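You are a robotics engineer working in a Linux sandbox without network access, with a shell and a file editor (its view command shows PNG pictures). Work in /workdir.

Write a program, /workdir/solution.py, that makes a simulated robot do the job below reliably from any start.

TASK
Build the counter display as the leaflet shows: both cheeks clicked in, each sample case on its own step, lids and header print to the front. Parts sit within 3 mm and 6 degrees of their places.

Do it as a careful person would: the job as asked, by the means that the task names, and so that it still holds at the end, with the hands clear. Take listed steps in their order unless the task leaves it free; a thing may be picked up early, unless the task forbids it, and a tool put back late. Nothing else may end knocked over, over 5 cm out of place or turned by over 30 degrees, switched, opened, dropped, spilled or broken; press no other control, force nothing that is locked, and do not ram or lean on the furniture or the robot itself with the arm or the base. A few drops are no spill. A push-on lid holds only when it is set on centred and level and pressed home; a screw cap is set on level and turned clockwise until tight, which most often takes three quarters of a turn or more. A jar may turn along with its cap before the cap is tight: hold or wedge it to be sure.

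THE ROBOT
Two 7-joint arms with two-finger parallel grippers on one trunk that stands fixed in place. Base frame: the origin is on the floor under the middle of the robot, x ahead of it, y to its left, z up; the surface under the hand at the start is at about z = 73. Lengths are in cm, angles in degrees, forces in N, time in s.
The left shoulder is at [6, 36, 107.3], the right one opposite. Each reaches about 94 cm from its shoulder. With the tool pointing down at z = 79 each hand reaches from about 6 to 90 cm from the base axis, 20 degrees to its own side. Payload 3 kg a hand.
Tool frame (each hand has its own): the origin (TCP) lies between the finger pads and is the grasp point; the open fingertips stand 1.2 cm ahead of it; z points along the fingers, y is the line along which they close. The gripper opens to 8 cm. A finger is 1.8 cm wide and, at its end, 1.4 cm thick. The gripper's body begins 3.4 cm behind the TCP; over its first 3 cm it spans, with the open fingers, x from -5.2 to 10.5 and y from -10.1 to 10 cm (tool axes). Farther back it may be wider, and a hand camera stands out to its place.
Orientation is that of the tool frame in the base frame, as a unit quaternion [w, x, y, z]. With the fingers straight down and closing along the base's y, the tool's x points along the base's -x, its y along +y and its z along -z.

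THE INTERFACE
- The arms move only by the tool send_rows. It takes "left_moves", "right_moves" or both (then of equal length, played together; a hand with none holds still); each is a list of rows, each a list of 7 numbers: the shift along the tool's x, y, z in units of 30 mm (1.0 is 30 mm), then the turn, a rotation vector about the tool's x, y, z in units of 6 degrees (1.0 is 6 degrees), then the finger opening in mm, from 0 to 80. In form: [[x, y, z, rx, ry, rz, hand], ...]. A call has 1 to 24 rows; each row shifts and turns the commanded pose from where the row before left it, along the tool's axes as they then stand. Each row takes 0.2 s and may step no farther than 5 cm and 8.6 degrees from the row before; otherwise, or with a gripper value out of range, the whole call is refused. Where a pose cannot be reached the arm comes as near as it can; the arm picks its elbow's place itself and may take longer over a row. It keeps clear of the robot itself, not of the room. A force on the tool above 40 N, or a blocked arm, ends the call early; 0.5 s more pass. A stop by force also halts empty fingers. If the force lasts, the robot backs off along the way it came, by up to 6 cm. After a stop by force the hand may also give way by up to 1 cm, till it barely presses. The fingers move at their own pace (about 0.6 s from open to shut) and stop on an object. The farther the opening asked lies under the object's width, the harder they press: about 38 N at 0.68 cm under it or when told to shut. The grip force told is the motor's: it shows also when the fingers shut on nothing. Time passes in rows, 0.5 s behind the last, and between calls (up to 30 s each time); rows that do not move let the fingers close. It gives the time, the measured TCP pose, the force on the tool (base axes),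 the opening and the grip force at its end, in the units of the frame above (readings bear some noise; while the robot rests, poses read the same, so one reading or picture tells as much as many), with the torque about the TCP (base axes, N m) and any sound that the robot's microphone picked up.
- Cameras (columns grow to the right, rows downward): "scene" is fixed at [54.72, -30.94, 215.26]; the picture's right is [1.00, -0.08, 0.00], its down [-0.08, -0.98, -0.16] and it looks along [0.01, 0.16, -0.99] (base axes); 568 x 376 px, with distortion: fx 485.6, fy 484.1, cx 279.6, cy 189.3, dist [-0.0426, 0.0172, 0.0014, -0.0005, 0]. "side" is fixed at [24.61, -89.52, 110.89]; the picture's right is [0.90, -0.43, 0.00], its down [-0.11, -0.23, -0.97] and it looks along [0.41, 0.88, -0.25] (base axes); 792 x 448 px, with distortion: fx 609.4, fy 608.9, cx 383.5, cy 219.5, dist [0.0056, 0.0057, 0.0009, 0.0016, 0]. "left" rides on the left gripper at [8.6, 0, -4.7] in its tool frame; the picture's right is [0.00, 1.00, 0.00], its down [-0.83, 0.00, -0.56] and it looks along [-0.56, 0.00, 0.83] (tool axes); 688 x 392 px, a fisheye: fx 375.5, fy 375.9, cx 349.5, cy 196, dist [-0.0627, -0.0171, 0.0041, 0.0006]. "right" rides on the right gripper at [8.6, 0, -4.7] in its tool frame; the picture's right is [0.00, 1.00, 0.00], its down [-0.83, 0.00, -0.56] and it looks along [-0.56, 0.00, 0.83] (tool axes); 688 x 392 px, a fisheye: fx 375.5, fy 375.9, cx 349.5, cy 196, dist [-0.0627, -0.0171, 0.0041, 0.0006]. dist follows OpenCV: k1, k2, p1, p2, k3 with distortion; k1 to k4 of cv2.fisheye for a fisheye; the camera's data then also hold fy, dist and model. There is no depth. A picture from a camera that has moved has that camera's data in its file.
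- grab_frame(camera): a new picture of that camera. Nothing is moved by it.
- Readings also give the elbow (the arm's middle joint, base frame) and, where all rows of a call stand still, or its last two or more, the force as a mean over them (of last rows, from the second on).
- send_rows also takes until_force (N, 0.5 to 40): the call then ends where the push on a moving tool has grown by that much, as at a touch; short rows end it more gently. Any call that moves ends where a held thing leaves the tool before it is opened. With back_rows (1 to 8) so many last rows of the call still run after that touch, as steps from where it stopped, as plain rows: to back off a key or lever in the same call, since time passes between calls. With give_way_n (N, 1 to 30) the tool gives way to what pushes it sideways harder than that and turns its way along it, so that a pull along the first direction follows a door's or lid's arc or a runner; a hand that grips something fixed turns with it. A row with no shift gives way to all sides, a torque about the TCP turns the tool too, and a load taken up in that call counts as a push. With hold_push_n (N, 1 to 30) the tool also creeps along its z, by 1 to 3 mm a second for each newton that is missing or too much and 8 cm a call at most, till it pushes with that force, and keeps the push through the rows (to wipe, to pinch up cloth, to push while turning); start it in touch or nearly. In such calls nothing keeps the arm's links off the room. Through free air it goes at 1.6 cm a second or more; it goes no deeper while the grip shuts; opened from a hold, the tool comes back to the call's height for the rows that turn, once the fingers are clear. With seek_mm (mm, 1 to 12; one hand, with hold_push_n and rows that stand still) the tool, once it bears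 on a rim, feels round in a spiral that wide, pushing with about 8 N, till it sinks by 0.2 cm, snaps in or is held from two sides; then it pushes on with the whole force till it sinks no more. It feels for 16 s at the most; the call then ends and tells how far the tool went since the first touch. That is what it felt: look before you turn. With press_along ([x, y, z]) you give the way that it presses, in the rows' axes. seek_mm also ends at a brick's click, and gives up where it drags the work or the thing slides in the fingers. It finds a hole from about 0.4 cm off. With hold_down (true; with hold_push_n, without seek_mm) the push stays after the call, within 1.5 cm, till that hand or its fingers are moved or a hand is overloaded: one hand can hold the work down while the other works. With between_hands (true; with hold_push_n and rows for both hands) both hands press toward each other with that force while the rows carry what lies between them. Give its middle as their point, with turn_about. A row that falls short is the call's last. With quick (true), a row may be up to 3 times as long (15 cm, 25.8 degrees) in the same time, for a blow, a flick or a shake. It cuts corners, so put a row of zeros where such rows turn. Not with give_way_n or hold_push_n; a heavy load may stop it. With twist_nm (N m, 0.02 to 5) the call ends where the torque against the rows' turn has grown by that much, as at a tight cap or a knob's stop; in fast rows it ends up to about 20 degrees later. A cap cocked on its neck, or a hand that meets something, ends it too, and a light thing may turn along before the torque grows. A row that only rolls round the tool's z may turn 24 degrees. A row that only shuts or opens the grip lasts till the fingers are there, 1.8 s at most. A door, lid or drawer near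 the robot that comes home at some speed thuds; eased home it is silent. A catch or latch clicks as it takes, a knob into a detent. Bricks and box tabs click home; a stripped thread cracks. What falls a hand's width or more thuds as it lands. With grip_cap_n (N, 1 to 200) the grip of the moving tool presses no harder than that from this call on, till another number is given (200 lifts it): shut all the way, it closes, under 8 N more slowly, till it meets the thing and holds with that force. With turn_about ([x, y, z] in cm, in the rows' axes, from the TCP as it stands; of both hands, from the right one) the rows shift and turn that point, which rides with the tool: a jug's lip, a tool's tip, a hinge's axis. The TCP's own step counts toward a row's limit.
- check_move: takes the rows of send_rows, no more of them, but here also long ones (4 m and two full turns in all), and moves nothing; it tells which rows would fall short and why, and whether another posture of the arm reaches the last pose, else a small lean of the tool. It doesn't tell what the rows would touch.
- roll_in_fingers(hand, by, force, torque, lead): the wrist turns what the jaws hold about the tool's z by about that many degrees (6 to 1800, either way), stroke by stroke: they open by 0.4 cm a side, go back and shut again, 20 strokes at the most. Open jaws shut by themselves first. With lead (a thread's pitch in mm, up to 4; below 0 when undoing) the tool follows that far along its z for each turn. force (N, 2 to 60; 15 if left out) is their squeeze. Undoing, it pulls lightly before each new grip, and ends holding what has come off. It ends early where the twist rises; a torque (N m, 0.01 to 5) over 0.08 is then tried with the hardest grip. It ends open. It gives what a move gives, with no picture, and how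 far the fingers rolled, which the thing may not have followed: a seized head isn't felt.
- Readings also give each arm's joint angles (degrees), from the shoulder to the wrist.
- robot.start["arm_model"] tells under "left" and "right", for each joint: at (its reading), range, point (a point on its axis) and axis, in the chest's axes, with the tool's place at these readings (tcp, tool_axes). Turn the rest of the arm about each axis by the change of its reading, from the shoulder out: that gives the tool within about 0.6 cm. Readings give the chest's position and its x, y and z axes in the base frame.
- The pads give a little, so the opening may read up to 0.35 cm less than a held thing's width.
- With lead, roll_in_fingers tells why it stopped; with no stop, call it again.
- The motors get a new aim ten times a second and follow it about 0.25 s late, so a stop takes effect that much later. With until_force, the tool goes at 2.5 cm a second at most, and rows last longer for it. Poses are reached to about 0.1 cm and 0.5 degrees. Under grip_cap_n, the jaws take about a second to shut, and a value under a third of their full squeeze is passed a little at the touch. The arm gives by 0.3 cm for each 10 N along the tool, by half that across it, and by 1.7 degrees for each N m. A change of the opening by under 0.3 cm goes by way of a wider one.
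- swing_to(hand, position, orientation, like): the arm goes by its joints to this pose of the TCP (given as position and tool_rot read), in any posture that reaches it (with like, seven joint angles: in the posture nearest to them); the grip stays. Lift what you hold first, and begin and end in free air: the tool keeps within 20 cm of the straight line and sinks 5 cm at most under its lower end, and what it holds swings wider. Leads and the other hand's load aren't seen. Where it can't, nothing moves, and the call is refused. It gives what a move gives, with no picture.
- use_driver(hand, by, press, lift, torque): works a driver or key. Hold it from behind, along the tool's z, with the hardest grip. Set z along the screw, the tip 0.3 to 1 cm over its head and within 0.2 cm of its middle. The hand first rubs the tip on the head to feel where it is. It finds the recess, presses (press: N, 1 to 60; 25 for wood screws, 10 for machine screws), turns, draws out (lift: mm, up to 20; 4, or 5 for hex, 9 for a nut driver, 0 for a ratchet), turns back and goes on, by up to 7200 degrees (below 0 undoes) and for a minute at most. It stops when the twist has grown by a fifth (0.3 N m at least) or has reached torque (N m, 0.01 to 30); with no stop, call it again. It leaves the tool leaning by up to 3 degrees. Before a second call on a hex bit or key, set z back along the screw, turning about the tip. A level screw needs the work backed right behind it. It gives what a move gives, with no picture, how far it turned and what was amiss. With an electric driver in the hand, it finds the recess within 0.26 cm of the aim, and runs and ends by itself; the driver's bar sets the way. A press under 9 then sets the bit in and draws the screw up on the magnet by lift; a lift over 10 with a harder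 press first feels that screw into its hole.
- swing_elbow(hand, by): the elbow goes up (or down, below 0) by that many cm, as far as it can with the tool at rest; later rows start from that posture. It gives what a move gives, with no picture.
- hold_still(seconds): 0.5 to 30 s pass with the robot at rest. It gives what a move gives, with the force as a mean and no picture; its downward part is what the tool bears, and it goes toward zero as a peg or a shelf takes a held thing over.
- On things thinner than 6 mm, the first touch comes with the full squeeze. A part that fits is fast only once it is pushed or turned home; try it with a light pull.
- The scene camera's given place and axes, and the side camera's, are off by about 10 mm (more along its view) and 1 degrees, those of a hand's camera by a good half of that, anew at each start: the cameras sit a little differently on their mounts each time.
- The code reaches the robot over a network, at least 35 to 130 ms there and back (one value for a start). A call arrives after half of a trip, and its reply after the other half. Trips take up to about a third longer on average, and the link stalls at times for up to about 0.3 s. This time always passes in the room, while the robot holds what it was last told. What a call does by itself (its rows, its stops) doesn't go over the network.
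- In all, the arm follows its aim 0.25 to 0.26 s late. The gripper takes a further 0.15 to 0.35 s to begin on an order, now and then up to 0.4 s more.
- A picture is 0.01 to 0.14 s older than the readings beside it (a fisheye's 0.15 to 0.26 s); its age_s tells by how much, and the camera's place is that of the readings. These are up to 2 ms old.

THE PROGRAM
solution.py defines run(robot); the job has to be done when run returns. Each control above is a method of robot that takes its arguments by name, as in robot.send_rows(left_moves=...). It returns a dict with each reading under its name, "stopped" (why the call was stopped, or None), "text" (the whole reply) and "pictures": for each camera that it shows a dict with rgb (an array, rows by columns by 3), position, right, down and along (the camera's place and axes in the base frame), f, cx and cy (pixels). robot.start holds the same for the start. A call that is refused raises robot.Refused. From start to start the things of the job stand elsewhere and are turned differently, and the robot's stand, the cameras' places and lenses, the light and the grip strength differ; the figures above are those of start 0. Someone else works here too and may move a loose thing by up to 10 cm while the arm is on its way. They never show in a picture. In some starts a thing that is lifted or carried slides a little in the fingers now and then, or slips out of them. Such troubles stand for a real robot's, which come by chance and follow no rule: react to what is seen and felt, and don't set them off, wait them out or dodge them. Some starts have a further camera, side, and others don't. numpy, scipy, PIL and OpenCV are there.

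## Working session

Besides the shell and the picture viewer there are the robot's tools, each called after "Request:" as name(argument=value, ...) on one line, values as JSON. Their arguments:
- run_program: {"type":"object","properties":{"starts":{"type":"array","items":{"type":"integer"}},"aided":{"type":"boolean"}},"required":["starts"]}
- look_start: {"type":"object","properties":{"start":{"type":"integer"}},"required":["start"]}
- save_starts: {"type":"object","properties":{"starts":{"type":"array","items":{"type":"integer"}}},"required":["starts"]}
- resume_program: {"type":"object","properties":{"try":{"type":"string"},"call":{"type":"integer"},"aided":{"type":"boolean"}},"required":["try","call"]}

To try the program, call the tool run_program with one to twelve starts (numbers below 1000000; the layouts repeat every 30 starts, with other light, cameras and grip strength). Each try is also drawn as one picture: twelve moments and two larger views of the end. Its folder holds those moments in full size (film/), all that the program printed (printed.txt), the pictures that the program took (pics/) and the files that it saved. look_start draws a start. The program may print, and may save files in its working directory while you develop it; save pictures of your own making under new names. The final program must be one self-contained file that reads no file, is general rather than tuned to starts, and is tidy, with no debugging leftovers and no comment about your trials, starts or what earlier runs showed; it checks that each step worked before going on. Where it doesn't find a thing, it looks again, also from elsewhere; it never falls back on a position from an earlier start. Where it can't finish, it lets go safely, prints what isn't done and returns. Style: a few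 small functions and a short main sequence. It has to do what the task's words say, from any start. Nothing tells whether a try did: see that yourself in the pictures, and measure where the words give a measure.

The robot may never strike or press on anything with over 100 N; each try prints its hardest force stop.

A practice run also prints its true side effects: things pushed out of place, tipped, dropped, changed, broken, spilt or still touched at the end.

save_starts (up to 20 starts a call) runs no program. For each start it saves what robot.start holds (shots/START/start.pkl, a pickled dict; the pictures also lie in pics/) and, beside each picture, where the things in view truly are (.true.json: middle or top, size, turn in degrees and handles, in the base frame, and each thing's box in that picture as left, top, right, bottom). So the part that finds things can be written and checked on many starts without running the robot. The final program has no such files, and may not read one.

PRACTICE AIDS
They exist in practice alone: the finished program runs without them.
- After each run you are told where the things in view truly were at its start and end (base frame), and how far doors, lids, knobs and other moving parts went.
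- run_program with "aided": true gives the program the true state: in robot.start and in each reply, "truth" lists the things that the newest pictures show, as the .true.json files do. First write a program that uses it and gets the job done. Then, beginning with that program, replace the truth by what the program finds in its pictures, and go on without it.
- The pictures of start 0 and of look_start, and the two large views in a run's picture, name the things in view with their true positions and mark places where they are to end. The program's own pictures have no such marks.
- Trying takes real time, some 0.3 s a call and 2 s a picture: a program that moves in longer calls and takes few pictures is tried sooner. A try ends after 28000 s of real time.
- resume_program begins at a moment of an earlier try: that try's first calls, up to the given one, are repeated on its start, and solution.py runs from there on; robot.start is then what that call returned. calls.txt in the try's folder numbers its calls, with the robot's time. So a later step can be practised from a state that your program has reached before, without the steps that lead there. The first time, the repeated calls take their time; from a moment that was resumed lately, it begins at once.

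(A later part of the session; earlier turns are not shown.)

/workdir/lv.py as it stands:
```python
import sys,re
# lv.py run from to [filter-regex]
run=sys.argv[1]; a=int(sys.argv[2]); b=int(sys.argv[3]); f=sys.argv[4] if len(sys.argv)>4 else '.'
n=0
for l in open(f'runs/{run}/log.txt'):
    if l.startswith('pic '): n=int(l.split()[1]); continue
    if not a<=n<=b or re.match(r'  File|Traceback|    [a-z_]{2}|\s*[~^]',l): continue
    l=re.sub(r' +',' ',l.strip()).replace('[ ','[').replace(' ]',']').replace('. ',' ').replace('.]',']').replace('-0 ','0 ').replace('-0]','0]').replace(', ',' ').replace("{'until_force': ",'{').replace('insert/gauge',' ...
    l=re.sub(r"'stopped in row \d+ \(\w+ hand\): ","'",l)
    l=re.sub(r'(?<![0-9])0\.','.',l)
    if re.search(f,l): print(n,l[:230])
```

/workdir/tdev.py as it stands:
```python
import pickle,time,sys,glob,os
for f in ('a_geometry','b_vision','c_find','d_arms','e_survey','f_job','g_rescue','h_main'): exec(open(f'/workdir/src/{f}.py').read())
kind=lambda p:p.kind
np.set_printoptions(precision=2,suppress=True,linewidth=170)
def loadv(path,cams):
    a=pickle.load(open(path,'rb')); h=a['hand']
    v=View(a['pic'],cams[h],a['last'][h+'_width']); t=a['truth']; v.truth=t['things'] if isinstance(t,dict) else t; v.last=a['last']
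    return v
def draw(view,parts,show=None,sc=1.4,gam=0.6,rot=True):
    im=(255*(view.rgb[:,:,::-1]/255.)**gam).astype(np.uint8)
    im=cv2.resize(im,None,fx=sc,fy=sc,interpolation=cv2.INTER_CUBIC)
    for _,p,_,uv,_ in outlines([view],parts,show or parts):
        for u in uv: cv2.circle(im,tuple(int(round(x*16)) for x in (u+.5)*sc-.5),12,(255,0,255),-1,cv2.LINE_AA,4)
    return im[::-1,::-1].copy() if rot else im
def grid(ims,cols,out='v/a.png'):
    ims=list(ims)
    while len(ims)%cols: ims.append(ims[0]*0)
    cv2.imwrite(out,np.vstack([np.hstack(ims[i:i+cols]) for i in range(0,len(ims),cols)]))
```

```bash
cd /workdir; cat src/c_find.py src/d_arms.py src/e_survey.py
```

```text
# ---------------------------------------------------------------- telling parts by colour and print

HUES = {"red": (355, 14), "yellow": (48, 14), "green": (135, 32), "blue": (220, 20)}
CELL = 0.2


def likeness(rgb, colour, width):
    """How much each pixel of a plan view looks like a face of that colour and width."""
    if colour == "white":
        grey = rgb.mean(2) + 5
        ridge = grey / cv2.morphologyEx(grey, cv2.MORPH_OPEN, np.ones((int(width / CELL) + 4,) * 2)) - 1
        return cv2.GaussianBlur(ridge / 0.3, (0, 0), 0.7).clip(0, 1)
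    matt = cv2.morphologyEx(rgb.clip(0, 255), cv2.MORPH_OPEN, np.ones((5, 5)))
    hue, saturation, value = cv2.split(cv2.cvtColor(matt, cv2.COLOR_RGB2HSV))
    if colour == "black":
        return ((70 - value) / 30).clip(0, 1) * ((30 - saturation * value) / 12).clip(0, 1)
    middle, spread = HUES[colour]
    return ((2 - abs((hue - middle + 180) % 360 - 180) / spread / 0.75).clip(0, 1)
            * ((saturation * value / (value + 10) - 0.3) / 0.2).clip(0, 1))


def find_tops(views, frame, side, colour, size, known):
    """Poses on one side of a frame at which the views agree on the top of a box of that colour, best first."""
    x, y = np.meshgrid(np.arange(-26, 14, CELL), side * 28 + np.arange(-24, 24, CELL), indexing="ij")
    points = apply(frame, np.stack([x, y, np.full_like(x, size[2])], -1))
    coarse = points[::4, ::4]
    carved, count = np.ones(x.shape, np.float32), np.zeros(x.shape)
    for view in views:
        seen = view.sees(coarse.reshape(-1, 3), known).reshape(coarse.shape[:2])
        seen = cv2.resize(seen.astype(np.float32), x.shape[::-1]) > 0.9
        carved[seen] = np.minimum(carved, likeness(sample(view.rgb, view.project(points)), colour, size[0]))[seen]
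        count += seen
    carved *= count >= 2
    marks = np.arange(-45, 46) * CELL
    yaws, scores = np.arange(-90, 90, 3), []
    for yaw in np.radians(yaws):
        beyond = np.maximum(abs(marks[:, None] * np.cos(yaw) + marks * np.sin(yaw)) - size[0] / 2,
                            abs(marks * np.cos(yaw) - marks[:, None] * np.sin(yaw)) - size[1] / 2)
        inner, ring = (0.5 - beyond / CELL).clip(0, 1), (beyond > 0.3) & (beyond < 0.9)
        scores.append(cv2.filter2D(carved, -1, inner / inner.sum() - ring / ring.sum()))
    best, yaw = np.max(scores, 0), yaws[np.argmax(scores, 0)]
    while best.max() > 0.3:
        at = np.unravel_index(best.argmax(), best.shape)
        T = pose((x[at], y[at], 0), (0, 0, yaw[at]))
        yield frame @ T
        near = abs(apply(inv(T), np.stack([x, y, 0 * x], -1)))
        best[(near[..., 0] < size[0] + 1.5) & (near[..., 1] < size[1])] = 0


def face_picture(view, part, parts, heights):
    """The face of a part that is turned to the camera, spread flat: colours, what is seen, and where."""
    toward = np.sign(apply(inv(part.pose), view.pose[:3, 3])[0])
    across, z = np.meshgrid(np.arange(-5.2, 5.2, 0.05), np.arange(*heights, 0.05))
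    points = apply(part.pose, np.stack([0 * z + toward * abs(part.shape.points[:, 0]).max(), toward * across, z], -1))
    seen = cv2.erode(view.sees(points.reshape(-1, 3), parts).reshape(z.shape).astype(np.uint8), np.ones((13, 13))) > 0
    return sample(view.rgb, view.project(points)), seen, across, z


def print_contrast(view, part, parts):
    """How much busier a face is where a lid or header has its lettering; None if too little is seen."""
    rgb, seen, across, z = face_picture(view, part, parts, (1.6, 6.3) if part.kind == "case" else (4, 14))
    grey = cv2.GaussianBlur(np.sqrt(rgb.clip(0).max(2) + 10), (0, 0), 1.2)
    detail = abs(grey - cv2.GaussianBlur(grey, (1, 0), 0, sigmaY=3))
    if part.kind == "case":
        lettered = [abs(across - column) < 0.45 for column in (-2.75, -0.6, 2.9)]
        blank = [abs(across - column) < 0.25 for column in (-4.2, 0.65, 4.2)]
    else:
        lettered, blank = [z > 9], [z < 6.5]
    levels = [[math.log(np.percentile(detail[zone & seen], 70) + 0.003) for zone in zones if (zone & seen).sum() > 250]
              for zones in (lettered, blank)]
    return math.exp(np.mean(levels[0]) - np.mean(levels[1])) if all(levels) else None


# ---------------------------------------------------------------- arms

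class Arm(Part):
    """A hand: its measured pose, the pose that it is told to hold, its camera and its load."""

    def __init__(self, robot, name, side):
        super().__init__(name, None)
        self.robot, self.side, self.camera = robot, side, Camera()
        self.load, self.snaps = None, 0
        self.read(robot.start)
        self.aim, self.opening = self.pose, 8.0

    def read(self, reply):
        w, x, y, z = reply[f"{self.name}_tool_rot"]
        self.local = pose(reply[f"{self.name}_position"], Rotation.from_quat((x, y, z, w)).as_rotvec(degrees=True))
        self.width = reply[f"{self.name}_width"]
        self.shape = hand_shape(round(self.width, 1))
        self.reply = reply
        self.snaps += "snap" in reply["text"]

    def reaches(self, T, spare=0.5):
        """Whether the wrist is within the arm's length, and the hand's lean and turn within their range."""
        wrist = T[:3, 3] - 20.7 * T[:3, 2] - (6, 36 * self.side, 107.3)
        along = wrist @ T[:3, 2]
        return (T[2, 2] < 0.1 and norm(wrist) > 28 and math.hypot(along, norm(wrist - along * T[:3, 2]) - 8.8) < 71.9 - spare
                and -125 < -self.side * heading(T) < 170)

    def send(self, poses, **options):
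        """Plays the poses as rows.  Returns why the robot stopped early, or None."""
        for first in range(0, len(poses), 24):
            rows = []
            for T in poses[first:first + 24]:
                rows.append([*map(float, six(inv(self.aim) @ T) / (3, 3, 3, 6, 6, 6)), 10.0 * self.opening])
                self.aim = T
            self.read(self.robot.send_rows(**{f"{self.name}_moves": rows}, **options))
            stopped = self.reply["stopped"] or ("out of reach" if "out of reach" in self.reply["text"] else None)
            # Rows are relative, so an aim drawn toward the reading makes the next move take out the miss.
            miss = six(inv(self.aim) @ self.pose) * (1 if stopped else 0.6)
            self.aim = self.aim @ pose(miss[:3], miss[3:])
            self.check_load()
            if stopped:
                return stopped
        return None

    def check_load(self):
        if self.load and self.width < 0.4 * self.load.shape.size[0]:
            part, self.load = self.load, None
            part.put(part.pose)
            raise Trouble(f"the {part.name} slipped out of the {self.name} hand")

    def go(self, goal, step=4.0):
        stopped = self.send(steps(self.aim, goal, step))
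        if stopped == "out of reach" and norm(goal[:3, 3] - self.pose[:3, 3]) > 0.3:
            stopped = self.send(steps(self.aim, goal, step))
        if stopped == "out of reach" and norm(goal[:3, 3] - self.pose[:3, 3]) > 3:
            raise OutOfReach(f"the {self.name} hand does not reach far enough")
        if stopped and stopped != "out of reach":
            raise Trouble(f"the {self.name} hand was stopped: {stopped}")

    def settle(self, goal):
        """Comes down onto a pose in short moves, each of which takes out some of the last one's miss."""
        for height in (0.6, 0.3, 0):
            self.go(up(goal, height), 2.0)

    def feel(self, goal, force, step=0.3, angle=7.5):
        """Goes toward a pose until something pushes back with that force; tells whether it did."""
        stopped = self.send(steps(self.aim, goal, step, angle), until_force=force)
        if stopped and "as was asked" not in stopped:
            raise Trouble(f"the {self.name} hand was stopped: {stopped}")
        return bool(stopped)

    def lower(self, depth, force, step=0.3):
        return self.feel(up(self.aim, -depth), force, step)

    def fingers(self, opening):
        self.opening = opening
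        self.send([self.aim] * 4)

    def raise_elbow(self):
        """Brings up an elbow that has drifted sideways, toward the end of the shoulder's range."""
        if abs(self.reply[f"{self.name}_joint angles"][0]) > 50:
            self.read(self.robot.swing_elbow(hand=self.name, by=30))
            self.aim = self.pose

    def picture(self):
        self.read(self.robot.hold_still(seconds=0.5))
        self.check_load()
        return View(self.robot.grab_frame(camera=self.name)["pictures"][self.name], self.camera, self.pose, self.width)


class Bench:
    """The two arms and all that is known to stand on the kit board."""

    def __init__(self, robot):
        self.arms = {side: Arm(robot, name, side) for name, side in (("left", 1), ("right", -1))}
        self.foot = Part("foot", FOOT, pose((62, 0, BOARD)))
        self.parts, self.board, self.rails = [self.foot], self.foot.pose, []

    def things(self):
        return self.parts + list(self.arms.values())

    def room(self, arm, T, sag=0.0):
        """How near a hand at that pose comes to the parts and the board, with its load hanging that much low."""
        others, bodies = [part for part in self.parts if part is not arm.load], [(arm.shape, T)]
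        if arm.load:
            bodies.append((arm.load.shape, up(T @ arm.load.local, -sag)))
        return min(min(clearance(shape, at, others), apply(at, shape.points)[:, 2].min() - BOARD - 1)
                   for shape, at in bodies)

    def route(self, arm, goal):
        """The corners of the lowest way to a pose that is clear, also if the load slides or a lip swings down."""
        if not arm.reaches(goal, -3):
            raise OutOfReach(f"the {arm.name} hand does not reach far enough")
        start, sags = arm.aim, (7.5, 2.2, 1, 0) if arm.load and arm.load.kind == "lip" else (2.2, 1, 0)
        for sag, rise in itertools.product(sags, np.arange(0, 36, 1.5)):
            level = min(start[2, 3], goal[2, 3]) + rise
            a, b = (up(T, max(0, level - T[2, 3])) for T in (start, goal))
            if (all(arm.reaches(T, 0) or np.allclose(T, end) for T, end in ((a, start), (b, goal)))
                    and all(self.room(arm, T, sag) > 1.2 for T in [a] + steps(a, b, 2, 10))):
                return [T for T, last in ((a, start), (b, a), (goal, b)) if not np.allclose(T, last, atol=1e-3)]
        raise OutOfReach(f"no clear way for the {arm.name} hand")

    def travel(self, arm, goal):
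        """Goes to a pose; the other hand is parked first if it is in the way."""
        if not arm.load:
            arm.raise_elbow()
        route, other = self.route(arm, goal), self.arms[-arm.side]
        passed = [T for a, b in zip([arm.aim] + route, route) for T in steps(a, b, 3, 15)]
        if other.aim[1, 3] * other.side < PARK[1] - 1 and any(clearance(arm.shape, T, [other]) < 4.5 for T in passed):
            self.park(other)
        for corner in route:
            arm.go(corner)

    def park(self, arm):
        for corner in self.route(arm, tool(np.multiply(PARK, (1, arm.side, 1)))):
            arm.go(corner)

    def camera_poses(self, arm, target, distance, yaw, lean, shy):
        """Free poses at which a hand's camera points at a point, the nearest to the wish first."""
        changes = itertools.product((0, 3, 6, 10), (0, 15, -15, 30), (0, 10, -10, 20, -20, 30, 40))
        for farther, outward, lower in sorted(changes, key=lambda c: 3 * c[0] + abs(c[1]) + abs(c[2])):
            T = tool((0, 0, 0), yaw - arm.side * outward, lean + lower)
            T = pose(target - apply(T @ MOUNT, (0, 0, distance + farther))) @ T
            if (arm.reaches(T) and self.room(arm, T) > 2.5
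                    and not (shy and clearance(arm.shape, T, [self.arms[-arm.side]]) < 4.9)):
                yield T

    def look(self, arm, frame, target, distance, yaw, lean, shy=False):
        """A picture of a point; the point and the yaw are given in a frame.  A shy hand keeps off the other."""
        arm.opening = 8.0
        for T in itertools.islice(self.camera_poses(arm, apply(frame, target), distance, heading(frame) + yaw, lean, shy), 5):
            with contextlib.suppress(OutOfReach):
                self.travel(arm, T)
                return arm.picture()
        raise OutOfReach(f"the {arm.name} hand finds no place to look from")


# ---------------------------------------------------------------- surveying the kit

MOUNT_PLAY = (0.6, 0.6, 0.6, 0.7, 0.7, 0.7)        # sigmas of shifts and turns, as fit takes them
FOOT_PLAY = (0.3, 0.3, 0.001, 0.001, 0.001, 1)
STANDING = (0.4, 0.4, 0.02, 0.01, 1, 2)
IN_FINGERS = (0.03, 0.25, 0.25, 2, 0.2, 0.2)
SEATED = (0.05, 0.05, 0.2, 1, 0.5, 0.5)
ON_BOARD = (0.4, 0.4, 0.02, 0.01, 0.01, 2)
ANYHOW = (0.4, 0.4, 0.4, 4, 4, 4)
ON_STEP = (0.3, 0.3, 0.01, 0.01, 0.01, 1)
# Looks of the left hand, mirrored for the right one: point on the board, distance, yaw, lean.
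FOOT_LOOKS = (((-3, 0, 4), 30, 30, 10), ((-3, 0, 4), 27, 0, -15), ((0, 0, 4), 30, -50, 28),
              ((-2, 0, 4), 27, -90, 0), ((-4, 6, 4), 28, -90, -20))
SIDE_LOOKS = (((-4, 28, 4), 30, -10, -10), ((-12, 28, 4), 27, -90, -20), ((4, 28, 4), 27, -90, -20))
INNER_LOOKS = (((-4, 16, 4), 30, 0, -10), ((-2, 14, 4), 30, -90, 10))
LETTERED = 1.5                                     # least print contrast of a lettered face


def tour(bench, arm, looks, aside):
    return [bench.look(arm, bench.board, (x, arm.side * y, z), distance + abs(aside) / 5, arm.side * (yaw + aside), lean)
            for (x, y, z), distance, yaw, lean in looks]


def keep_looking(survey, *arguments):
    """Runs a survey, and again from other places while it does not find its things."""
    for aside in (0, 20):
        try:
            return survey(*arguments, aside)
        except Trouble as trouble:
            print(trouble)
    return survey(*arguments, -20)


def calibrate(bench, arm, views):
    """Finds how a hand's camera really sits, so that all its views agree on where the foot is."""
    foot, corners, sightings = bench.foot, np.array([(-10, 7, 2), (-10, -7, 2), (9, 7, 10), (9, -7, 10)]), []
    for view in views:
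        ghost = Part("foot", FOOT, foot.pose)
        search([view], bench.parts[1:], ghost, (2.4, 2.4, 2.4, 0, 0, 0), (0.3, 0.3, 0.6, 1, 1, 1), 3)
        fit([view], [ghost] + bench.parts[1:], {ghost: (0.7, 0.7, 0.7, 1.5, 1.5, 2)}, (7, 5, 3, 2))
        sightings.append((view.tool @ MOUNT, apply(inv(view.pose) @ ghost.pose, corners), support([view], [ghost], ghost) ** 2))

    def misses(x):
        mount, placed = pose(x[:3], x[3:6]), apply(foot.pose @ pose((*x[6:8], 0), (0, 0, x[8])), corners)
        return np.concatenate([weight * (apply(T @ mount, seen) - placed).ravel() / 0.15 for T, seen, weight in sightings]
                              + [x / (*MOUNT_PLAY, 2, 2, 3)])

    x = least_squares(misses, np.zeros(9), loss="soft_l1").x
    arm.camera.local, foot.local = MOUNT @ pose(x[:3], x[3:6]), foot.pose @ pose((*x[6:8], 0), (0, 0, x[8]))
    fit(views, bench.parts, {arm.camera: MOUNT_PLAY, foot: FOOT_PLAY}, (5, 3, 2, 2))
    if support(views, bench.parts, foot) < 0.7:
        raise Trouble("the foot was not found")


def survey_foot(bench, cheeks, aside):
    """Finds the foot and the cheeks beside it, and calibrates both cameras."""
    foot, views = bench.foot, []
    foot.local, bench.parts = pose((62, 0, BOARD)), [foot]
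    for side, arm in bench.arms.items():
        arm.go(tool((48 + aside / 4, side * 22, 114), 0, -8))
    overview = [arm.picture() for arm in bench.arms.values()]
    search(overview, [], foot, (20, 20, 0, 0, 0, 24), (1, 1, 1, 1, 1, 4), 5)
    for cheek, side in zip(cheeks, bench.arms):
        cheek.put(foot.pose @ pose((0, side * 16, 0), (0, 0, 90)))
        search(overview, [foot], cheek, (5, 8, 0, 0, 0, 8), (0.5, 1, 1, 1, 1, 4), 5)
    bench.parts, bench.board = [foot] + cheeks, foot.pose
    for arm, first in zip(bench.arms.values(), overview):
        bench.park(bench.arms[-arm.side])
        own = tour(bench, arm, FOOT_LOOKS, aside / 2)
        calibrate(bench, arm, own + [first])
        views += own
    bench.park(bench.arms[-1])
    for cheek in cheeks:
        search(views, [foot], cheek, (1.2, 6, 0, 0, 0, 3), (0.15, 0.3, 1, 1, 1, 1), 3)
        fit(views, bench.parts, {cheek: STANDING}, (2.5, 2, 2))
    free = {foot: FOOT_PLAY, **{cheek: STANDING for cheek in cheeks}, **{arm.camera: MOUNT_PLAY for arm in bench.arms.values()}}
    fit(views + overview, bench.parts, free, (2.5, 2, 2))
    check_found(views, bench.parts, cheeks)
    bench.board = foot.pose
    return overview


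def check_found(views, parts, sought, least=0.5):
    for part in sought:
        if support(views, parts, part) < least:
            raise Trouble(f"the {part.name} was not found")


def survey_plates(bench, lips, header, overview, aside):
    """Finds the lips and the header on the left of the board."""
    views, frame = tour(bench, bench.arms[1], SIDE_LOOKS, aside) + overview[:1], bench.board
    known = [part for part in bench.parts if part not in lips + [header]]
    header.put(frame @ pose((0, 28, 0)))
    search(views + overview[1:], known, header, (18, 10, 0, 0, 0, 12), (0.6, 0.6, 1, 1, 1, 6), 5)
    search(views, known, header, (0.8, 0.8, 0, 0, 2, 4), (0.1, 0.2, 1, 1, 1, 1), 3)
    bench.parts = known + [header]
    fit(views, bench.parts, {header: STANDING}, (2.5, 2, 2))
    check_found(views, bench.parts, [header])
    tops = tops_of(views, frame, 1, lips[0], bench.parts)[:len(lips)]
    if len(tops) < len(lips):
        raise Trouble("not all lips were found")
    for lip, T in zip(lips, sorted(tops, key=lambda T: -T[0, 3])):
        lip.put(T)
    bench.parts += lips
    for lip in lips:
        fit(views, bench.parts, {lip: ON_BOARD}, (2.5, 2))
    check_found(views, bench.parts, lips)


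def rails(board, plates):
    """The board's back rim, and the pairs of rails between which the plates stand on it."""
    found = [Part("rim", boxes((14.2, 15, -44, 44, 0, 2.4)), board)]
    for plate in plates:
        half, height = {"cheek": (6, 1.2), "lip": (4.25, 1.2), "header": (4.25, 2.2)}[plate.kind]
        slot = plate.shape.size[0] / 2 + 0.1
        pair = [(s * slot, s * (slot + 0.65), -half, half, 0, height) for s in (1, -1)]
        found.append(Part("holder", boxes(*pair), upright(plate.pose)))
    return found


def survey_cases(bench, cases, aside):
    locate(bench, tour(bench, bench.arms[-1], SIDE_LOOKS, aside), cases, -1)


def tops_of(views, frame, side, part, known, flat=False, lift=0.0):
    """Free poses at which a lip or case seems to stand or to lie flat, that high over the board; best first."""
    thick, long, high = np.add(part.shape.size, (0.25 * (part.kind == "case"), 0, 0))
    size, lie = ((high, long, thick), pose((high / 2, 0, thick / 2), (0, -90, 0))) if flat else ((thick, long, high), np.eye(4))
    tops = [T @ lie for T in itertools.islice(find_tops(views, up(frame, lift), side, part.name.split()[0], size, known), 8)]
    return [T for T in tops if clearance(part.shape, T, [other for other in known if other.kind != part.kind]) > -0.1 - flat
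            and all(norm(T[:3, 3] - other.pose[:3, 3]) > 1.5 + abs(lift) for other in known)
            and apply(inv(frame) @ T, part.shape.middle)[0] > -21]


def guesses(views, frame, side, part, known, fallen):
    """Rough poses of a part on one side of the board: standing on it, or else in other ways."""
    if part.kind in ("cheek", "header"):
        part.put(upright(part.pose))
        search(views, known, part, (10, 8, 1.2 * fallen, 0, 36 * fallen, 18), (0.6, 0.8, 1.2, 1, 6, 6), 5)
        return [part.pose]
    if not fallen:
        return tops_of(views, frame, side, part, known)[:4]
    return [part.pose] + [T for flat, lift in itertools.product((True, False), (0, 1.2))
                          for T in tops_of(views, frame, side, part, known, flat, lift)[:2]]


def refined(views, parts, part, T, tilted):
    """How well a part fits the views near a pose, and where; it may not lie inside another part or the board."""
    part.put(T)
    if tilted:
        search(views, parts, part, (2.8, 2, 1.2, 0, 36, 10), (0.4, 1, 0.4, 1, 6, 5), 5)
        search(views, parts, part, (0.4, 0.8, 0.4, 9, 4, 4), (0.2, 0.4, 0.2, 3, 2, 2), 3)
    else:
        search(views, parts, part, (2, 1.5, 0, 0, 0, 14), (0.2, 0.3, 1, 1, 1, 2), 3)
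    fit(views, parts, {part: ANYHOW if tilted else ON_BOARD}, (3, 2, 2))
    sunk = min(clearance(part.shape, part.pose, [other for other in parts if other is not part]),
               apply(part.pose, part.shape.points)[:, 2].min() - BOARD + 1.2 * (apply(part.pose, part.shape.middle)[2] < BOARD + 1))
    return support(views, parts, part) * (sunk > -0.35), part.pose


def locate(bench, views, sought, side):
    """Finds parts on one side of the board; one that does not stand on it is sought lying or leaning."""
    bench.parts = [part for part in bench.parts if part not in sought]
    for fallen, part in itertools.product((False, True), reversed(sought)):
        others = [other for other in bench.parts if other is not part]
        bench.parts = others + [part]
        found = [refined(views, bench.parts, part, upright(part.pose), False)]
        if not fallen or found[0][0] < 0.75:
            found += [refined(views, bench.parts, part, T, fallen) for T in guesses(views, bench.board, side, part, others, fallen)]
        part.put(max(found, key=lambda option: option[0])[1])
    check_found(views, bench.parts, sought, 0.6)


def side_of(bench, part):
    return 1 if apply(inv(bench.board), part.pose[:3, 3])[1] > 0 else -1


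def relocate(bench, part, aside):
    """Seeks a part on its side of the board, and with it the neighbours that are no longer where they were."""
    side = side_of(bench, part)
    views = tour(bench, bench.arms[side], SIDE_LOOKS + INNER_LOOKS, aside)
    loose = [other for other in bench.parts if other.place is not None and other.base is None and side_of(bench, other) == side]
    locate(bench, views, [other for other in loose if other is part or support(views, bench.parts, other) < 0.5], side)


def read_face(bench, part, aside):
    """Turns the pose of a case or the header so that its lettered face is its front."""
    if abs(heading(part.pose)) > 90:
        part.put(part.pose @ turn(180))
    height, lean = part.shape.size[2], 4.5 * (part.kind == "header")
    view = bench.look(bench.arms[side_of(bench, part)], part.pose, (-1.2, 0, 0.65 * height), 10 + height, aside, -abs(aside) / 2)
    if track([view], bench.parts, part, STANDING, (1, 1, 0, 0, lean, 6), (0.1, 0.1, 1, 1, 1.5, 1.5)) < 0.4:
        raise Trouble(f"the {part.name} is no longer where it was")
    contrast = print_contrast(view, part, bench.parts)
    if not contrast:
        raise Trouble(f"the face of the {part.name} cannot be seen")
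    part.put(part.pose @ turn(180 * (contrast < LETTERED)))


def track_foot(bench, views):
    if track(views, bench.things(), bench.foot, FOOT_PLAY, (1.5, 1.5, 0, 0, 0, 4), (0.15, 0.15, 1, 1, 1, 1), 3) < 0.55:
        raise Trouble("the foot is no longer where it was")


def find_foot(bench, aside):
    """Looks for the foot with the free hands, far around if it is not where it was."""
    views = [bench.look(arm, bench.foot.pose, (0, 0, 4), 34, side * 35 + aside, 10, shy=bool(bench.arms[-side].load))
             for side, arm in bench.arms.items() if not arm.load]
    try:
        track_foot(bench, views)
    except Trouble:
        search(views, bench.things(), bench.foot, (12, 12, 0, 0, 0, 24), (0.8, 0.8, 1, 1, 1, 4), 5)
        track_foot(bench, views)
```

```bash
cd /workdir; cat src/z_dev.py; cat build.sh f.sh ep.py show.py vd.py t52.py; diff old/src022/f_job.py src/f_job.py
```

```text
# ---------------------------------------------------------------- DEV ONLY
import pickle, sys, traceback, time
np.set_printoptions(precision=2, suppress=True, linewidth=200)
D = dict(n=0, truth={}, bench=None, log=[])
kind = lambda p: p.kind
def log(*a):
    D['log'].append(' '.join(str(x) for x in a)); open('log.txt', 'a').write(D['log'][-1] + '\n')
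def caller():
    return '/'.join(f.name for f in traceback.extract_stack() if f.name in ('survey_foot','survey_plates','locate','relocate','survey_cases','hand_over','fetch','drag','stand_up','read_face','pick','gauge','inspect','slide_header','insert','look_again','clear_hands','enter','set_down'))
def state():
    b = D['bench']
    return [(p.name, p.pose, p.base.name if p.base is not None else None) for p in b.parts], {a.name: (a.pose, a.width, a.camera.local) for a in b.arms.values()}
def picture(self):
    self.read(self.robot.hold_still(seconds=0.5)); self.check_load()
    r = self.robot.grab_frame(camera=self.name)
    t = r.get('truth') or []
    t = t['things'] if isinstance(t, dict) else t
    D['last_truth'] = t
    D['n'] += 1
    pickle.dump(dict(pic=r['pictures'][self.name], hand=self.name, last={k: v for k, v in self.reply.items() if k not in ('pictures', 'truth')}, truth=t, state=state(), tag=caller()), open('p%03d.pkl' % D['n'], 'wb'))
    log('pic', D['n'], self.name, caller(), 't', self.reply['t'])
    v = View(r['pictures'][self.name], self.camera, self.pose, self.width); v.truth = t; v.n = D['n']
    return v
Arm.picture = picture
_send = Arm.send
def send(self, poses, **o):
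    try:
        return _send(self, poses, **o)
    finally:
        logsend(self, poses, o)
def logsend(self, poses, o):
    q = self.reply
    extra = [l for l in q['text'].split('\n') if not l.startswith(('left_', 'right_', 'chest', 't:', 'stops so far', 'left joints', 'right joints'))]
    log('   ', self.name[0], caller(), len(poses), o or '', self.pose[:3, 3], 'e', np.r_[self.pose[:3, 3] - poses[-1][:3, 3], six(self.pose @ inv(poses[-1]))[3:]], 'F', q[self.name + '_ft_force'], q[self.name + '_ft_torque'], 'w', self.width, 't', q['t'], [e[:150].replace('the force on the tool changed by as much as was asked','touch').split('; the commanded')[0] for e in extra] or '')
Arm.send = send
def true_error(part, views):
    key = {'case': part.name.split()[0] + ' sample', 'foot': 'foot', 'lip': 'lip'}.get(kind(part), part.name)
    c = apply(part.pose, (0, 0, {'case': 4, 'foot': 4.9, 'lip': 1.9, 'header': 7.6, 'cheek': 7.8}[kind(part)]))
    if kind(part) == 'cheek': c = c + part.pose[:3, 0] * (-0.2 if 'left' in part.name else 0.2)
    ts = [t for v in views for t in getattr(v, 'truth', []) if key in t['name']]
    if not ts: return None
    t = min(ts, key=lambda t: norm(c - t['centre']))
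    return np.r_[c - t['centre'], (heading(part.pose) - t['yaw']) % 90 if 0 else (heading(part.pose) - t['yaw'] + 45) % 90 - 45, t['tilt']]
_fit = fit
def fit(views, parts, free, reaches=(6, 4, 2.5, 2)):
    before = {p: p.local for p in free}
    _fit(views, parts, free, reaches)
    for p in free:
        if isinstance(p, Part):
            log('  fit', caller(), p.name, [getattr(v,'n',0) for v in views], 'moved', six(inv(before[p]) @ p.local), 'err', true_error(p, views), 'sup', np.array([support([v], parts, p) for v in views]))
_search = search
def search(views, parts, part, *a):
    before = part.local
    _search(views, parts, part, *a)
    log('  search', part.name, 'moved', six(inv(before) @ part.local))
_track = track
def track(views, parts, part, *a):
    before = part.local
    r = _track(views, parts, part, *a)
    log('TRACK', caller(), part.name, 'moved', six(inv(before) @ part.local), 'err', true_error(part, views), 'sup %.2f' % r)
    return r
_print = print
def print(*a):
    _print(*a, '| pic', D['n']); log('PRINT', *a)
_choose = choose_grip
def choose_grip(bench, part, *a, **k):
    log('WANT', part.name, six(inv(bench.board) @ part.pose))
    t0 = time.process_time()
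    arm, grip = _choose(bench, part, *a, **k)
    log('GRIP', part.name, arm.name, grip[:3, 3], 'tips %.2f' % tip_height(grip), 'lean', round(math.degrees(math.acos(min(1, -grip[2, 2])))), 'cpu %.1f' % (time.process_time() - t0))
    return arm, grip
_pc = print_contrast
def print_contrast(view, part, parts):
    r = _pc(view, part, parts); log('  contrast', part.name, r); return r
_cf = check_found
def check_found(views, parts, sought, *a):
    log('FOUND', [(p.name, round(support(views, parts, p), 2)) for p in sought]); _cf(views, parts, sought, *a)
_init = Bench.__init__
def init(self, robot):
    _init(self, robot); D['bench'] = self
Bench.__init__ = init
_re = Arm.raise_elbow
def raise_elbow(self):
    j, T = self.reply[self.name + '_joint angles'], self.pose
    _re(self)
    if self.reply[self.name + '_joint angles'] is not j: log('ELBOW', self.name, np.array(j), np.array(self.reply[self.name + '_joint angles']), six(inv(T) @ self.pose))
Arm.raise_elbow = raise_elbow
def verdict():
    r = D['bench'].arms[1].robot.grab_frame(camera='scene'); t = r.get('truth') or []
    t = t['things'] if isinstance(t, dict) else t
    pickle.dump(t, open('end.pkl', 'wb'))
_run = run
def run(robot):
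    try:
        _run(robot)
    except Exception as e:
        log(traceback.format_exc()); print('EXC', repr(e), caller(), D['n'])
    verdict()
    print('t', D['bench'].arms[1].reply['t'], 'pics', D['n'], 'cpu %.0f' % time.process_time())
cd /workdir
if [ "$1" = final ]; then cat src/[a-y]_*.py > solution.py; else cat src/[a-z]_*.py > solution.py; fi
python -m pyflakes solution.py 2>/dev/null; python -c "import ast;ast.parse(open('solution.py').read())"; wc -l solution.py
f () 
{ 
    python lv.py $1 $2 $3 '^(r|l) |PRINT|GRIP|TRACK|FOUND' | sed -E 's/ e \[[^]]*\]//; s/\] \[[^]]*\] w/] w/' | cut -c1-${4:-150}
}
g () 
{ 
    python lv.py $1 $2 $3 "$4" | sed -E 's/ e \[[^]]*\]//; s/\] \[[^]]*\] w/] w/; s/ t [0-9.]+//' | cut -c1-${5:-130}
}
# episodes after each slip-out: true and believed poses, messages
from show import *
import re,itertools
def rel(F,t): return np.r_[apply(inv(F),t['centre']),t['yaw'],t['tilt']].round(1).tolist()
for run in sorted(sum((glob.glob('runs/'+g) for g in sys.argv[1:]),[])):
    run=run[5:]; print('==',run); n=0; msgs=[]; F=load(run,17)[1][0].pose
    def flush():
        for k,g in itertools.groupby(msgs[:14],key=lambda m:m[1]):
            g=list(g); print('     ',g[0][0],k[:110],'x%d'%len(g) if len(g)>1 else '')
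        msgs.clear()
    name=None; need=0
    for l in open(f'runs/{run}/log.txt'):
        if l.startswith('pic '):
            n=int(l.split()[1]); tag=l.split()[3]
            if tag.split('/')[0] in('fetch','hand_over') and (not msgs or msgs[-1][1]!=tag): msgs.append((n,tag))
        if l.startswith('PRINT'):
            m=re.match(r'PRINT the (.*) slipped out',l)
            if m: flush(); name=m[1]; need=1; print(n,name,'slipped')
            elif not l.startswith('PRINT t '): msgs.append((n,l[6:].strip()))
        if l.startswith('FOUND') and need:
            need=0; T=[t for k in range(n-4,n+1) for t in load(run,k)[0].truth]
            key=name.split()[0]+' sample' if 'case' in name else 'lip' if 'lip' in name else name
            S={tuple(rel(F,t)) for t in T if key in t['name'] or ('sample' in key and 'sample' in t['name'] and t['tilt']>3)}
            if key=='lip': S={s for s in S if s[4]>1 or 2<abs(s[1])<26}
            print('   true',*S,'|',l[6:].strip().replace("'",''))
            if os.path.exists(f'runs/{run}/p{n+1:03d}.pkl'):
                for p in load(run,n+1)[1]:
                    if p.name==name and p.base is None and (key!='lip' or p.pose[2,2]<.999 or apply(inv(F),p.pose[:3,3])[1]<26):
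                        print('   seen',apply(inv(F)@p.pose,(0,0,p.shape.middle[2])).round(1).tolist(),round(heading(p.pose)),round(math.degrees(math.acos(min(1,p.pose[2,2])))))
    flush()
# show.py run cols scale n1 n2 ... : pictures with the outlines as the program believed them when taken
from tdev import *
def shape_of(n):
    k=n.split()[-1]
    return {'foot':FOOT,'lip':LIP,'case':CASE,'header':HEADER}.get(k) or cheek_shape(1 if 'left' in n else -1)
mnt=lambda T:MOUNT@T if norm(T[:3,3])<4 else T
def load(run,n,later=0):
    a=pickle.load(open(f'runs/{run}/p{n:03d}.pkl','rb')); ps,arms=a['state']
    cam=Camera(); cam.local=mnt(arms[a['hand']][2])
    v=View(a['pic'],cam,arms[a['hand']][0],a['last'][a['hand']+'_width']); v.truth=a['truth']; v.last=a['last']; v.tag=a['tag']; v.n=n
    A={h:Part(h,hand_shape(round(w,1)),T) for h,(T,w,c) in arms.items()}
    for h in A: A[h].camera=cam if h==a['hand'] else None
    P=[Part(nm,shape_of(nm),T) for nm,T,b in ps]
    for p,(nm,T,b) in zip(P,ps):
        if b: p.put(T,P[0] if b=='foot' else A[b])
    return v,P,A
if __name__=='__main__':
    ims=[]
    for n in sys.argv[4:]:
        run=sys.argv[1]
        if ':' in n: run,n=n.split(':')
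        plain=n.endswith('p'); v,P,A=load(run,int(n.rstrip('p')))
        im=draw(v,[] if plain else P+[x for x in A.values() if x.camera is None],sc=float(sys.argv[3]))
        cv2.putText(im,f'{run} {n} {v.tag}',(5,15),0,.5,(0,255,255)); ims.append(im)
    grid(ims,int(sys.argv[2]))
# verdict from the truth at the end of aided runs
import pickle,glob,sys,os,numpy as np,re
for run in sorted(sum((glob.glob('runs/'+g) for g in sys.argv[1:]),[]),key=lambda r:[int(x) for x in re.findall(r'\d+',r)]):
    T={}
    ts=[t for f in sorted(glob.glob(run+'/p[0-9]*.pkl'))[-6:] for t in pickle.load(open(f,'rb'))['truth'] if 'lip' not in t['name']]
    end=pickle.load(open(run+'/end.pkl','rb')) if os.path.exists(run+'/end.pkl') else []
    for t in ts+end: T[t['name']]=t
    f=T['stepped display foot']; c0=np.array(f['centre'])-(0,0,4.9); yaw=np.radians((f['yaw']+45)%90-45)
    lips=np.array([t['centre'] for t in end if 'lip' in t['name'] and abs(t['centre'][1]-c0[1])<1.5]).reshape(-1,3)
    if len(lips)>3:
        P=np.vstack([lips,f['centre']]); k=np.polyfit(P[:,0]-c0[0],P[:,1],1); yaw=np.clip(k[0],yaw-.009,yaw+.009); c0[1]=np.mean(P[:,1]-yaw*(P[:,0]-c0[0]))
    R=np.array([[np.cos(yaw),np.sin(yaw),0],[-np.sin(yaw),np.cos(yaw),0],[0,0,1]]); out=[]
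    want={f'{c} sample case':(4*i-8,0,5.8+2*i) for i,c in enumerate('black red yellow green blue'.split())}
    want.update({'header card':(10,0,17.4),'left cheek':(0,6.8,8.4),'right cheek':(0,-6.8,8.4)})
    for k,w in want.items():
        if k not in T: out.append(k[:3]+'?'); continue
        e=R@(T[k]['centre']-c0)-w; dy=(T[k]['yaw']-f['yaw']+180)%360-180
        if 'case' in k or abs(e).max()>.25: out.append(f"{k[:3]} {e[0]:.2f},{e[1]:.2f}"+(f" z{e[2]:.1f}" if abs(e[2])>.15 else '')+(f" YAW{dy:.0f}" if abs(dy)>3 and 'cheek' not in k else '')+(f" TILT{T[k]['tilt']}" if T[k]['tilt']>2 else '')+('!!' if np.linalg.norm(e)>.28 else ''))
    print(os.path.basename(run),f"foot {f['centre'][:2]} {f['yaw']:.0f} lips {len(lips)} dz {np.abs((lips[:,2]-74.2-3.7+.1)%2-.1).max() if len(lips) else 0:.1f} |",'  '.join(out))
# true case position after release vs the hand's last pose
from show import *
import re
R=[]
for run in [r[5:] for g in sys.argv[1:] for r in sorted(glob.glob('runs/'+g))]:
    L=open(f'runs/{run}/log.txt').read().split('\n')
    for i,l in enumerate(L):
        m=re.match(r'TRACK inspect (\w+) case moved \[(.*?)\]',l)
        if not m: continue
        n=int([x for x in L[:i] if x.startswith('pic ')][-1].split()[1]); T=pickle.load(open(f'runs/{run}/p{n:03d}.pkl','rb'))['truth']
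        t=[t for t in T if m[1]+' sample' in t['name']]; f=[t for t in T if 'foot' in t['name']]
        g=[x for x in L[:i] if x.startswith('GRIP')][-1]; h=[x for x in L[:i] if 'set_down' in x][-1]
        if not t or not f: continue
        P=np.array([float(x) for x in re.search(r'\[(.*?)\]',h)[1].split()]); e=np.array([float(x) for x in re.search(r' e \[(.*?)\]',h)[1].split()])
        G=np.array([float(x) for x in re.search(r'\[(.*?)\]',g)[1].split()]); k=COLOURS.index(m[1])
        d=np.array(t[0]['centre'])-P+(0,G[1],0)
        R.append((*d[:2],P[2]-t[0]['centre'][2],*e[3:],t[0]['tilt'],P[0]-f[0]['centre'][0]-(4*k-8),P[1]-G[1]-f[0]['centre'][1]))
        if norm(d[:2])>.2: print(run,n,m[1],np.array(R[-1]),g.split('tips')[1])
R=np.array(R); print(len(R),R.mean(0),R.std(0)); print(np.corrcoef(R[:,:6].T)[:2])
6,12c6,12
< # over its place the fingertips may come; rim: how deep its place lies; push: how far past the end wall it
< # feels; play: how far it then backs off (below 0 it keeps leaning on it); rub: the force that takes it down.
< Handling = collections.namedtuple("Handling", "gap tips floor rim push play rub")
< HANDLING = {"cheek": Handling(3.0, (6.8, 7.8), 0, 1.2, 0.45, 0.12, 6),
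<             "lip": Handling(2.2, (1.6,), 0, 4.5, 0.15, -0.05, 10),
<             "case": Handling(3.3, (4.5, 5.4, 6.35), 6.25, 5.8, 0.85, 0.35, 4),
<             "header": Handling(3.0, (11.4, 12.1, 12.8), 0, 6.3, 0.15, -0.05, 10)}
---
> # over its place the fingertips may come; rim: how deep its place lies; rub: the force that takes it down;
> # shown: the share of its outline that must be seen in its place.
> Handling = collections.namedtuple("Handling", "gap tips floor rim rub shown")
> HANDLING = {"cheek": Handling(3.0, (6.8, 7.8), 0, 1.2, 6, 0.5),
>             "lip": Handling(2.2, (1.6,), 0, 4.5, 10, 0.62),
>             "case": Handling(3.3, (4.5, 5.4, 6.35), 6.25, 5.8, 4, 0.4),
>             "header": Handling(3.0, (11.4, 12.1, 12.8), 0, 6.3, 10, 0.62)}
79c79
<     if part.base is None and track([arm.picture()], bench.parts, part, (0.2, 0.1, 0.01, 0.01, 0.2 + lean / 5, 1),
---
>     if part.base is None and track([arm.picture()], bench.parts, part, (0.2, 0.02, 0.01, 0.01, 0.2 + lean / 5, 1),
111a112,116
> def beside(bench, part, gap):
>     """A part's place; for a cheek that much farther from the steps."""
>     return bench.foot.pose @ pose((0, gap * np.sign(part.place[1, 3]), 0)) @ part.place
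> 
> 
113c118
<     """Carries the load over its place, a cheek a little beside the steps."""
---
>     """Carries the load over its place."""
115,117c120
<     aside = 1.3 * np.sign(part.place[1, 3]) * (part.kind == "cheek")
<     poses = [bench.foot.pose @ pose((0, aside, HANDLING[part.kind].rim + height)) @ part.place @ inv(part.local)
<              for height in (3.5, 2.5, 1.5)]
---
>     poses = [up(beside(bench, part, 1.3), HANDLING[part.kind].rim + height) @ inv(part.local) for height in (3.5, 2.5, 1.5)]
126a130
>     push, play = (0.45, 0.12) if part.kind == "cheek" else (0.15, -0.05)    # past the wall, and back from it
135c139
<     arm.feel(hand(way.push, -0.6, tilt), 3, 0.08)
---
>     arm.feel(hand(push, -0.6, tilt), 3, 0.08)
137c141
<     arm.feel(hand(max(outward - way.play, -0.05), -0.6, 0), 5, angle=1)
---
>     arm.feel(hand(max(outward - play, -0.05), -0.6, 0), 5, angle=1)
144c148
<     home = bench.foot.pose @ part.place
---
>     home = beside(bench, part, 0.1)
158c162
<     """Lowers a case behind its lip and centres it from a cheek; tells whether it got there."""
---
>     """Lowers a case behind its lip, clear of the next step; tells whether it got there."""
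162,166c166,170
<     def hand(y, height, x=0.0):
<         return home @ pose((x, y, height)) @ inv(part.local)
< 
<     def offset():
<         return six(inv(home) @ part.pose)[:3]
---
>     def steer(x, height):
>         for _ in range(8):
>             arm.go(home @ pose((x, 0, height)) @ inv(part.local), 2)
>             if norm(apply(inv(home), part.pose[:3, 3])[:2] - (x, 0)) < 0.08:
>                 break
168,169c172,173
<     arm.settle(hand(0, min(offset()[2], way.rim + 1), -0.1))
<     if arm.feel(hand(0, max(lowest, 0.4), -0.1), way.rub):
---
>     steer(-0.2, min(part.pose[2, 3] - home[2, 3], way.rim + 1))
>     if arm.feel(home @ pose((-0.2, 0, max(lowest, 0.4))) @ inv(part.local), way.rub):
172,173c176,178
<         arm.load, grip = None, up(inv(part.local), lowest)
<         part.put(home)
---
>         grip = up(inv(part.local), lowest)
>         arm.load = None
>         part.put(up(part.pose, home[2, 3] - part.pose[2, 3]))
176,182c181,182
<         arm.go(hand(0, 0.4))
<     arm.feel(hand(arm.side * way.push, 0.4), 2.5, 0.08)
<     middle = offset()[1] - arm.side * way.play
<     for _ in range(8):
<         arm.go(hand(middle, 0.15, 0.04))
<         if norm(offset()[:2] - (0.04, middle)) < 0.08:
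<             break
---
>         arm.go(up(arm.aim, 0.3))
>     steer(0, 0.15)
216c216
<     if seen < (0.4 if part.kind == "case" else 0.62):
---
>     if seen < HANDLING[part.kind].shown:
228c228
<         return math.hypot(x, y) < 0.3 and yaw < 4
---
>         return math.hypot(x, y) < 0.25 and yaw < 4
```

```bash
cd /workdir; python ep.py '023_start74' '023_start89'; . ./f.sh; g 023_start74 66 74 '^(r|l) |PRINT|GRIP|TRACK|FOUND|WANT' 170
```

```text
== 023_start74
24 right cheek slipped
72 yellow case slipped
   true (-9.4, -25.9, 1.2, -86.0, 90.0) (-46.4, -30.6, -73.0, -113.0, 90.0) | [(blue case, 0.33), (yellow case, 0.85)]
   seen [-9.4, -25.8, 1.3] 4 90
      79 the blue case was not found x14
== 023_start89
      36 the white lip cannot be made out in the fingers x2
      67 fetch 
      67 no hand can take the white lip to its place x2
      76 fetch 
      76 no hand can take the white lip to its place x2
      85 fetch 
      86 hand_over 
      86 the right hand does not reach far enough 
      88 hand_over 
      88 the right hand does not reach far enough 
88 white lip slipped
   true (6.8, 35.4, 0.3, -90.0, 84.0) | [(white lip, 0.94)]
   seen [6.7, 35.4, 0.5] 0 92
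      96 fetch 
      96 no hand can take the white lip to its place 
      96 Stopped: the white lip could not be put in.  Not in place: white lip, black case, red case, yellow case, green 
66 TRACK read_face red case moved [.05 .04 0 0 .1 -.58] err [.02 -.03 -.01 .14 0] sup .81
66 WANT red case [9.9 -28.36 0 0 .1 -1.93]
66 GRIP red case right [0 0 5.7] tips 4.50 lean 0 cpu .2
66 r pick 12 [62.84 -37.82 84.98] F [.3 -.1 -.6] w 3.28
67 TRACK pick red case moved [-.07 0 0 0 -.02 -.01] err [-.05 -.03 0 .12 0] sup .55
67 r pick 1 [62.8 -37.93 84.66] F [.6 .1 -.1] w 3.28
67 r pick 10 {4} [62.63 -37.91 79.91] F [1.0 .0 -.1] w 3.28
67 r pick 4 [62.6 -37.85 79.93] F [-.4 -.9 .2] w 2.47
67 r insert 3 [62.58 -37.8 81.95] F [.1 -.1 -1.3] w 2.47
67 r insert 5 [62.85 -37.77 98.41] F [.1 .7 -1.5] w 2.47
67 r insert 9 [48.47 -7.28 98.56] F [.0 -.4 -.7] w 2.47
67 r insert 2 [48.68 -7.19 92.87] F [-.5 -.4 -.6] w 2.47
68 TRACK insert foot moved [-.01 -.02 0 0 0 .05] err [0 0 0 .36 0] sup .90
68 r insert/set_down 2 [48.51 -7.25 90.41] F [-.4 -.5 -.2] w 2.47
68 r insert/set_down 1 [48.34 -7.25 90.52] F [-.5 -.4 -1.1] w 2.47
68 r insert/set_down 17 {4} [48.35 -7.34 85.49] F [.2 -.9 .3] w 2.47
68 r insert/set_down 4 [48.35 -7.34 85.49] F [-.7 .0 -.7] w 3.27
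68 r insert/set_down 4 [48.35 -7.34 85.49] F [-.3 -.3 -.2] w 2.48
68 r insert/set_down 1 [48.31 -7.33 85.77] F [-.3 .8 -.6] w 2.48
68 r insert/set_down 1 [48.62 -7.32 85.59] F [-.9 .0 -.3] w 2.48
68 r 4 [48.59 -7.33 85.64] F [.7 .5 -.3] w 3.23
68 r 3 [48.57 -7.36 91.1] F [.0 .2 1.0] w 3.23
69 r inspect 14 [42.79 -7.14 94.5] F [.9 .6 1.3] w 8.0
70 TRACK inspect foot moved [.02 .02 0 0 0 .03] err [.02 .02 0 .4 0] sup .79
70 TRACK inspect red case moved [-.05 -.18 0 0 0 .75] err [.07 -.02 0 .15 0] sup .60
70 r read_face 8 [41.22 -37.39 89.74] F [-.3 .1 .1] w 8.0
71 TRACK read_face yellow case moved [-.01 -.07 0 0 -.55 -.04] err [-.09 -.05 .21 -.07 0] sup .61
71 WANT yellow case [-8.46 -27.76 .21 -.04 -.68 1.87]
71 GRIP yellow case right [0 0 5.7] tips 4.50 lean 0 cpu .1
71 r pick 13 [44.63 -37.12 85.45] F [-.2 1.0 -.5] w 3.32
72 TRACK pick yellow case moved [.07 0 0 0 .04 .04] err [-.02 -.05 .21 -.03 0] sup .63
72 r pick 1 [44.55 -37.13 84.97] F [.1 .1 -.3] w 3.32
72 r pick 10 {4} [44.4 -37.34 80.1] F [-.2 .8 .5] w 3.32
72 r pick 4 [44.4 -37.32 80.11] F [-.8 -.3 .5] w 2.48
72 r insert 3 [44.37 -37.32 82.04] F [.1 .4 -.6] w 2.48
72 r insert 4 [44.35 -37.13 97.1] F [-.1 -.6 -.3] w 2.48
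72 r insert 8 [49.14 -20.01 97.11] F [.8 1.4 -.5] w .0 ['heard: thud thud thud' 'the held thing left the tool']
72 PRINT the yellow case slipped out of the right hand
72 l look_again 4 [44.9 41.91 110.13] F [-.8 .2 .3] w 3.24
72 l look_again 3 [44.94 41.97 115.1] F [-.2 .1 -.9] w 3.24
72 r look_again 4 [48.96 -20.26 97.12] F [-.3 -.1 -.5] w 3.3
72 r look_again 3 [48.98 -20.34 102.22] F [.5 .7 -.6] w 3.3
72 r look_again 13 [44.99 -41.93 110.11] F [.6 -.2 -.5] w 3.3
72 l look_again 15 [40.76 -15.41 99.59] F [-.5 -.2 -.1] w 7.96
73 l look_again 15 [45.04 42.08 109.83] F [.4 -1.2 .0] w 7.96
73 r look_again 12 [40.75 1.1 99.51] F [.2 .3 -.9] w 7.98
74 TRACK look_again foot moved [.03 .04 0 0 0 .12] err [.06 .06 0 .52 0] sup .91
74 r look_again/relocate 10 [44.51 -38.32 99.28] F [.0 .0 -.5] w 7.98
```

```bash
cd /workdir; python show.py 023_start74 2 1 71 72 73 75
```

```text
(no output)
```

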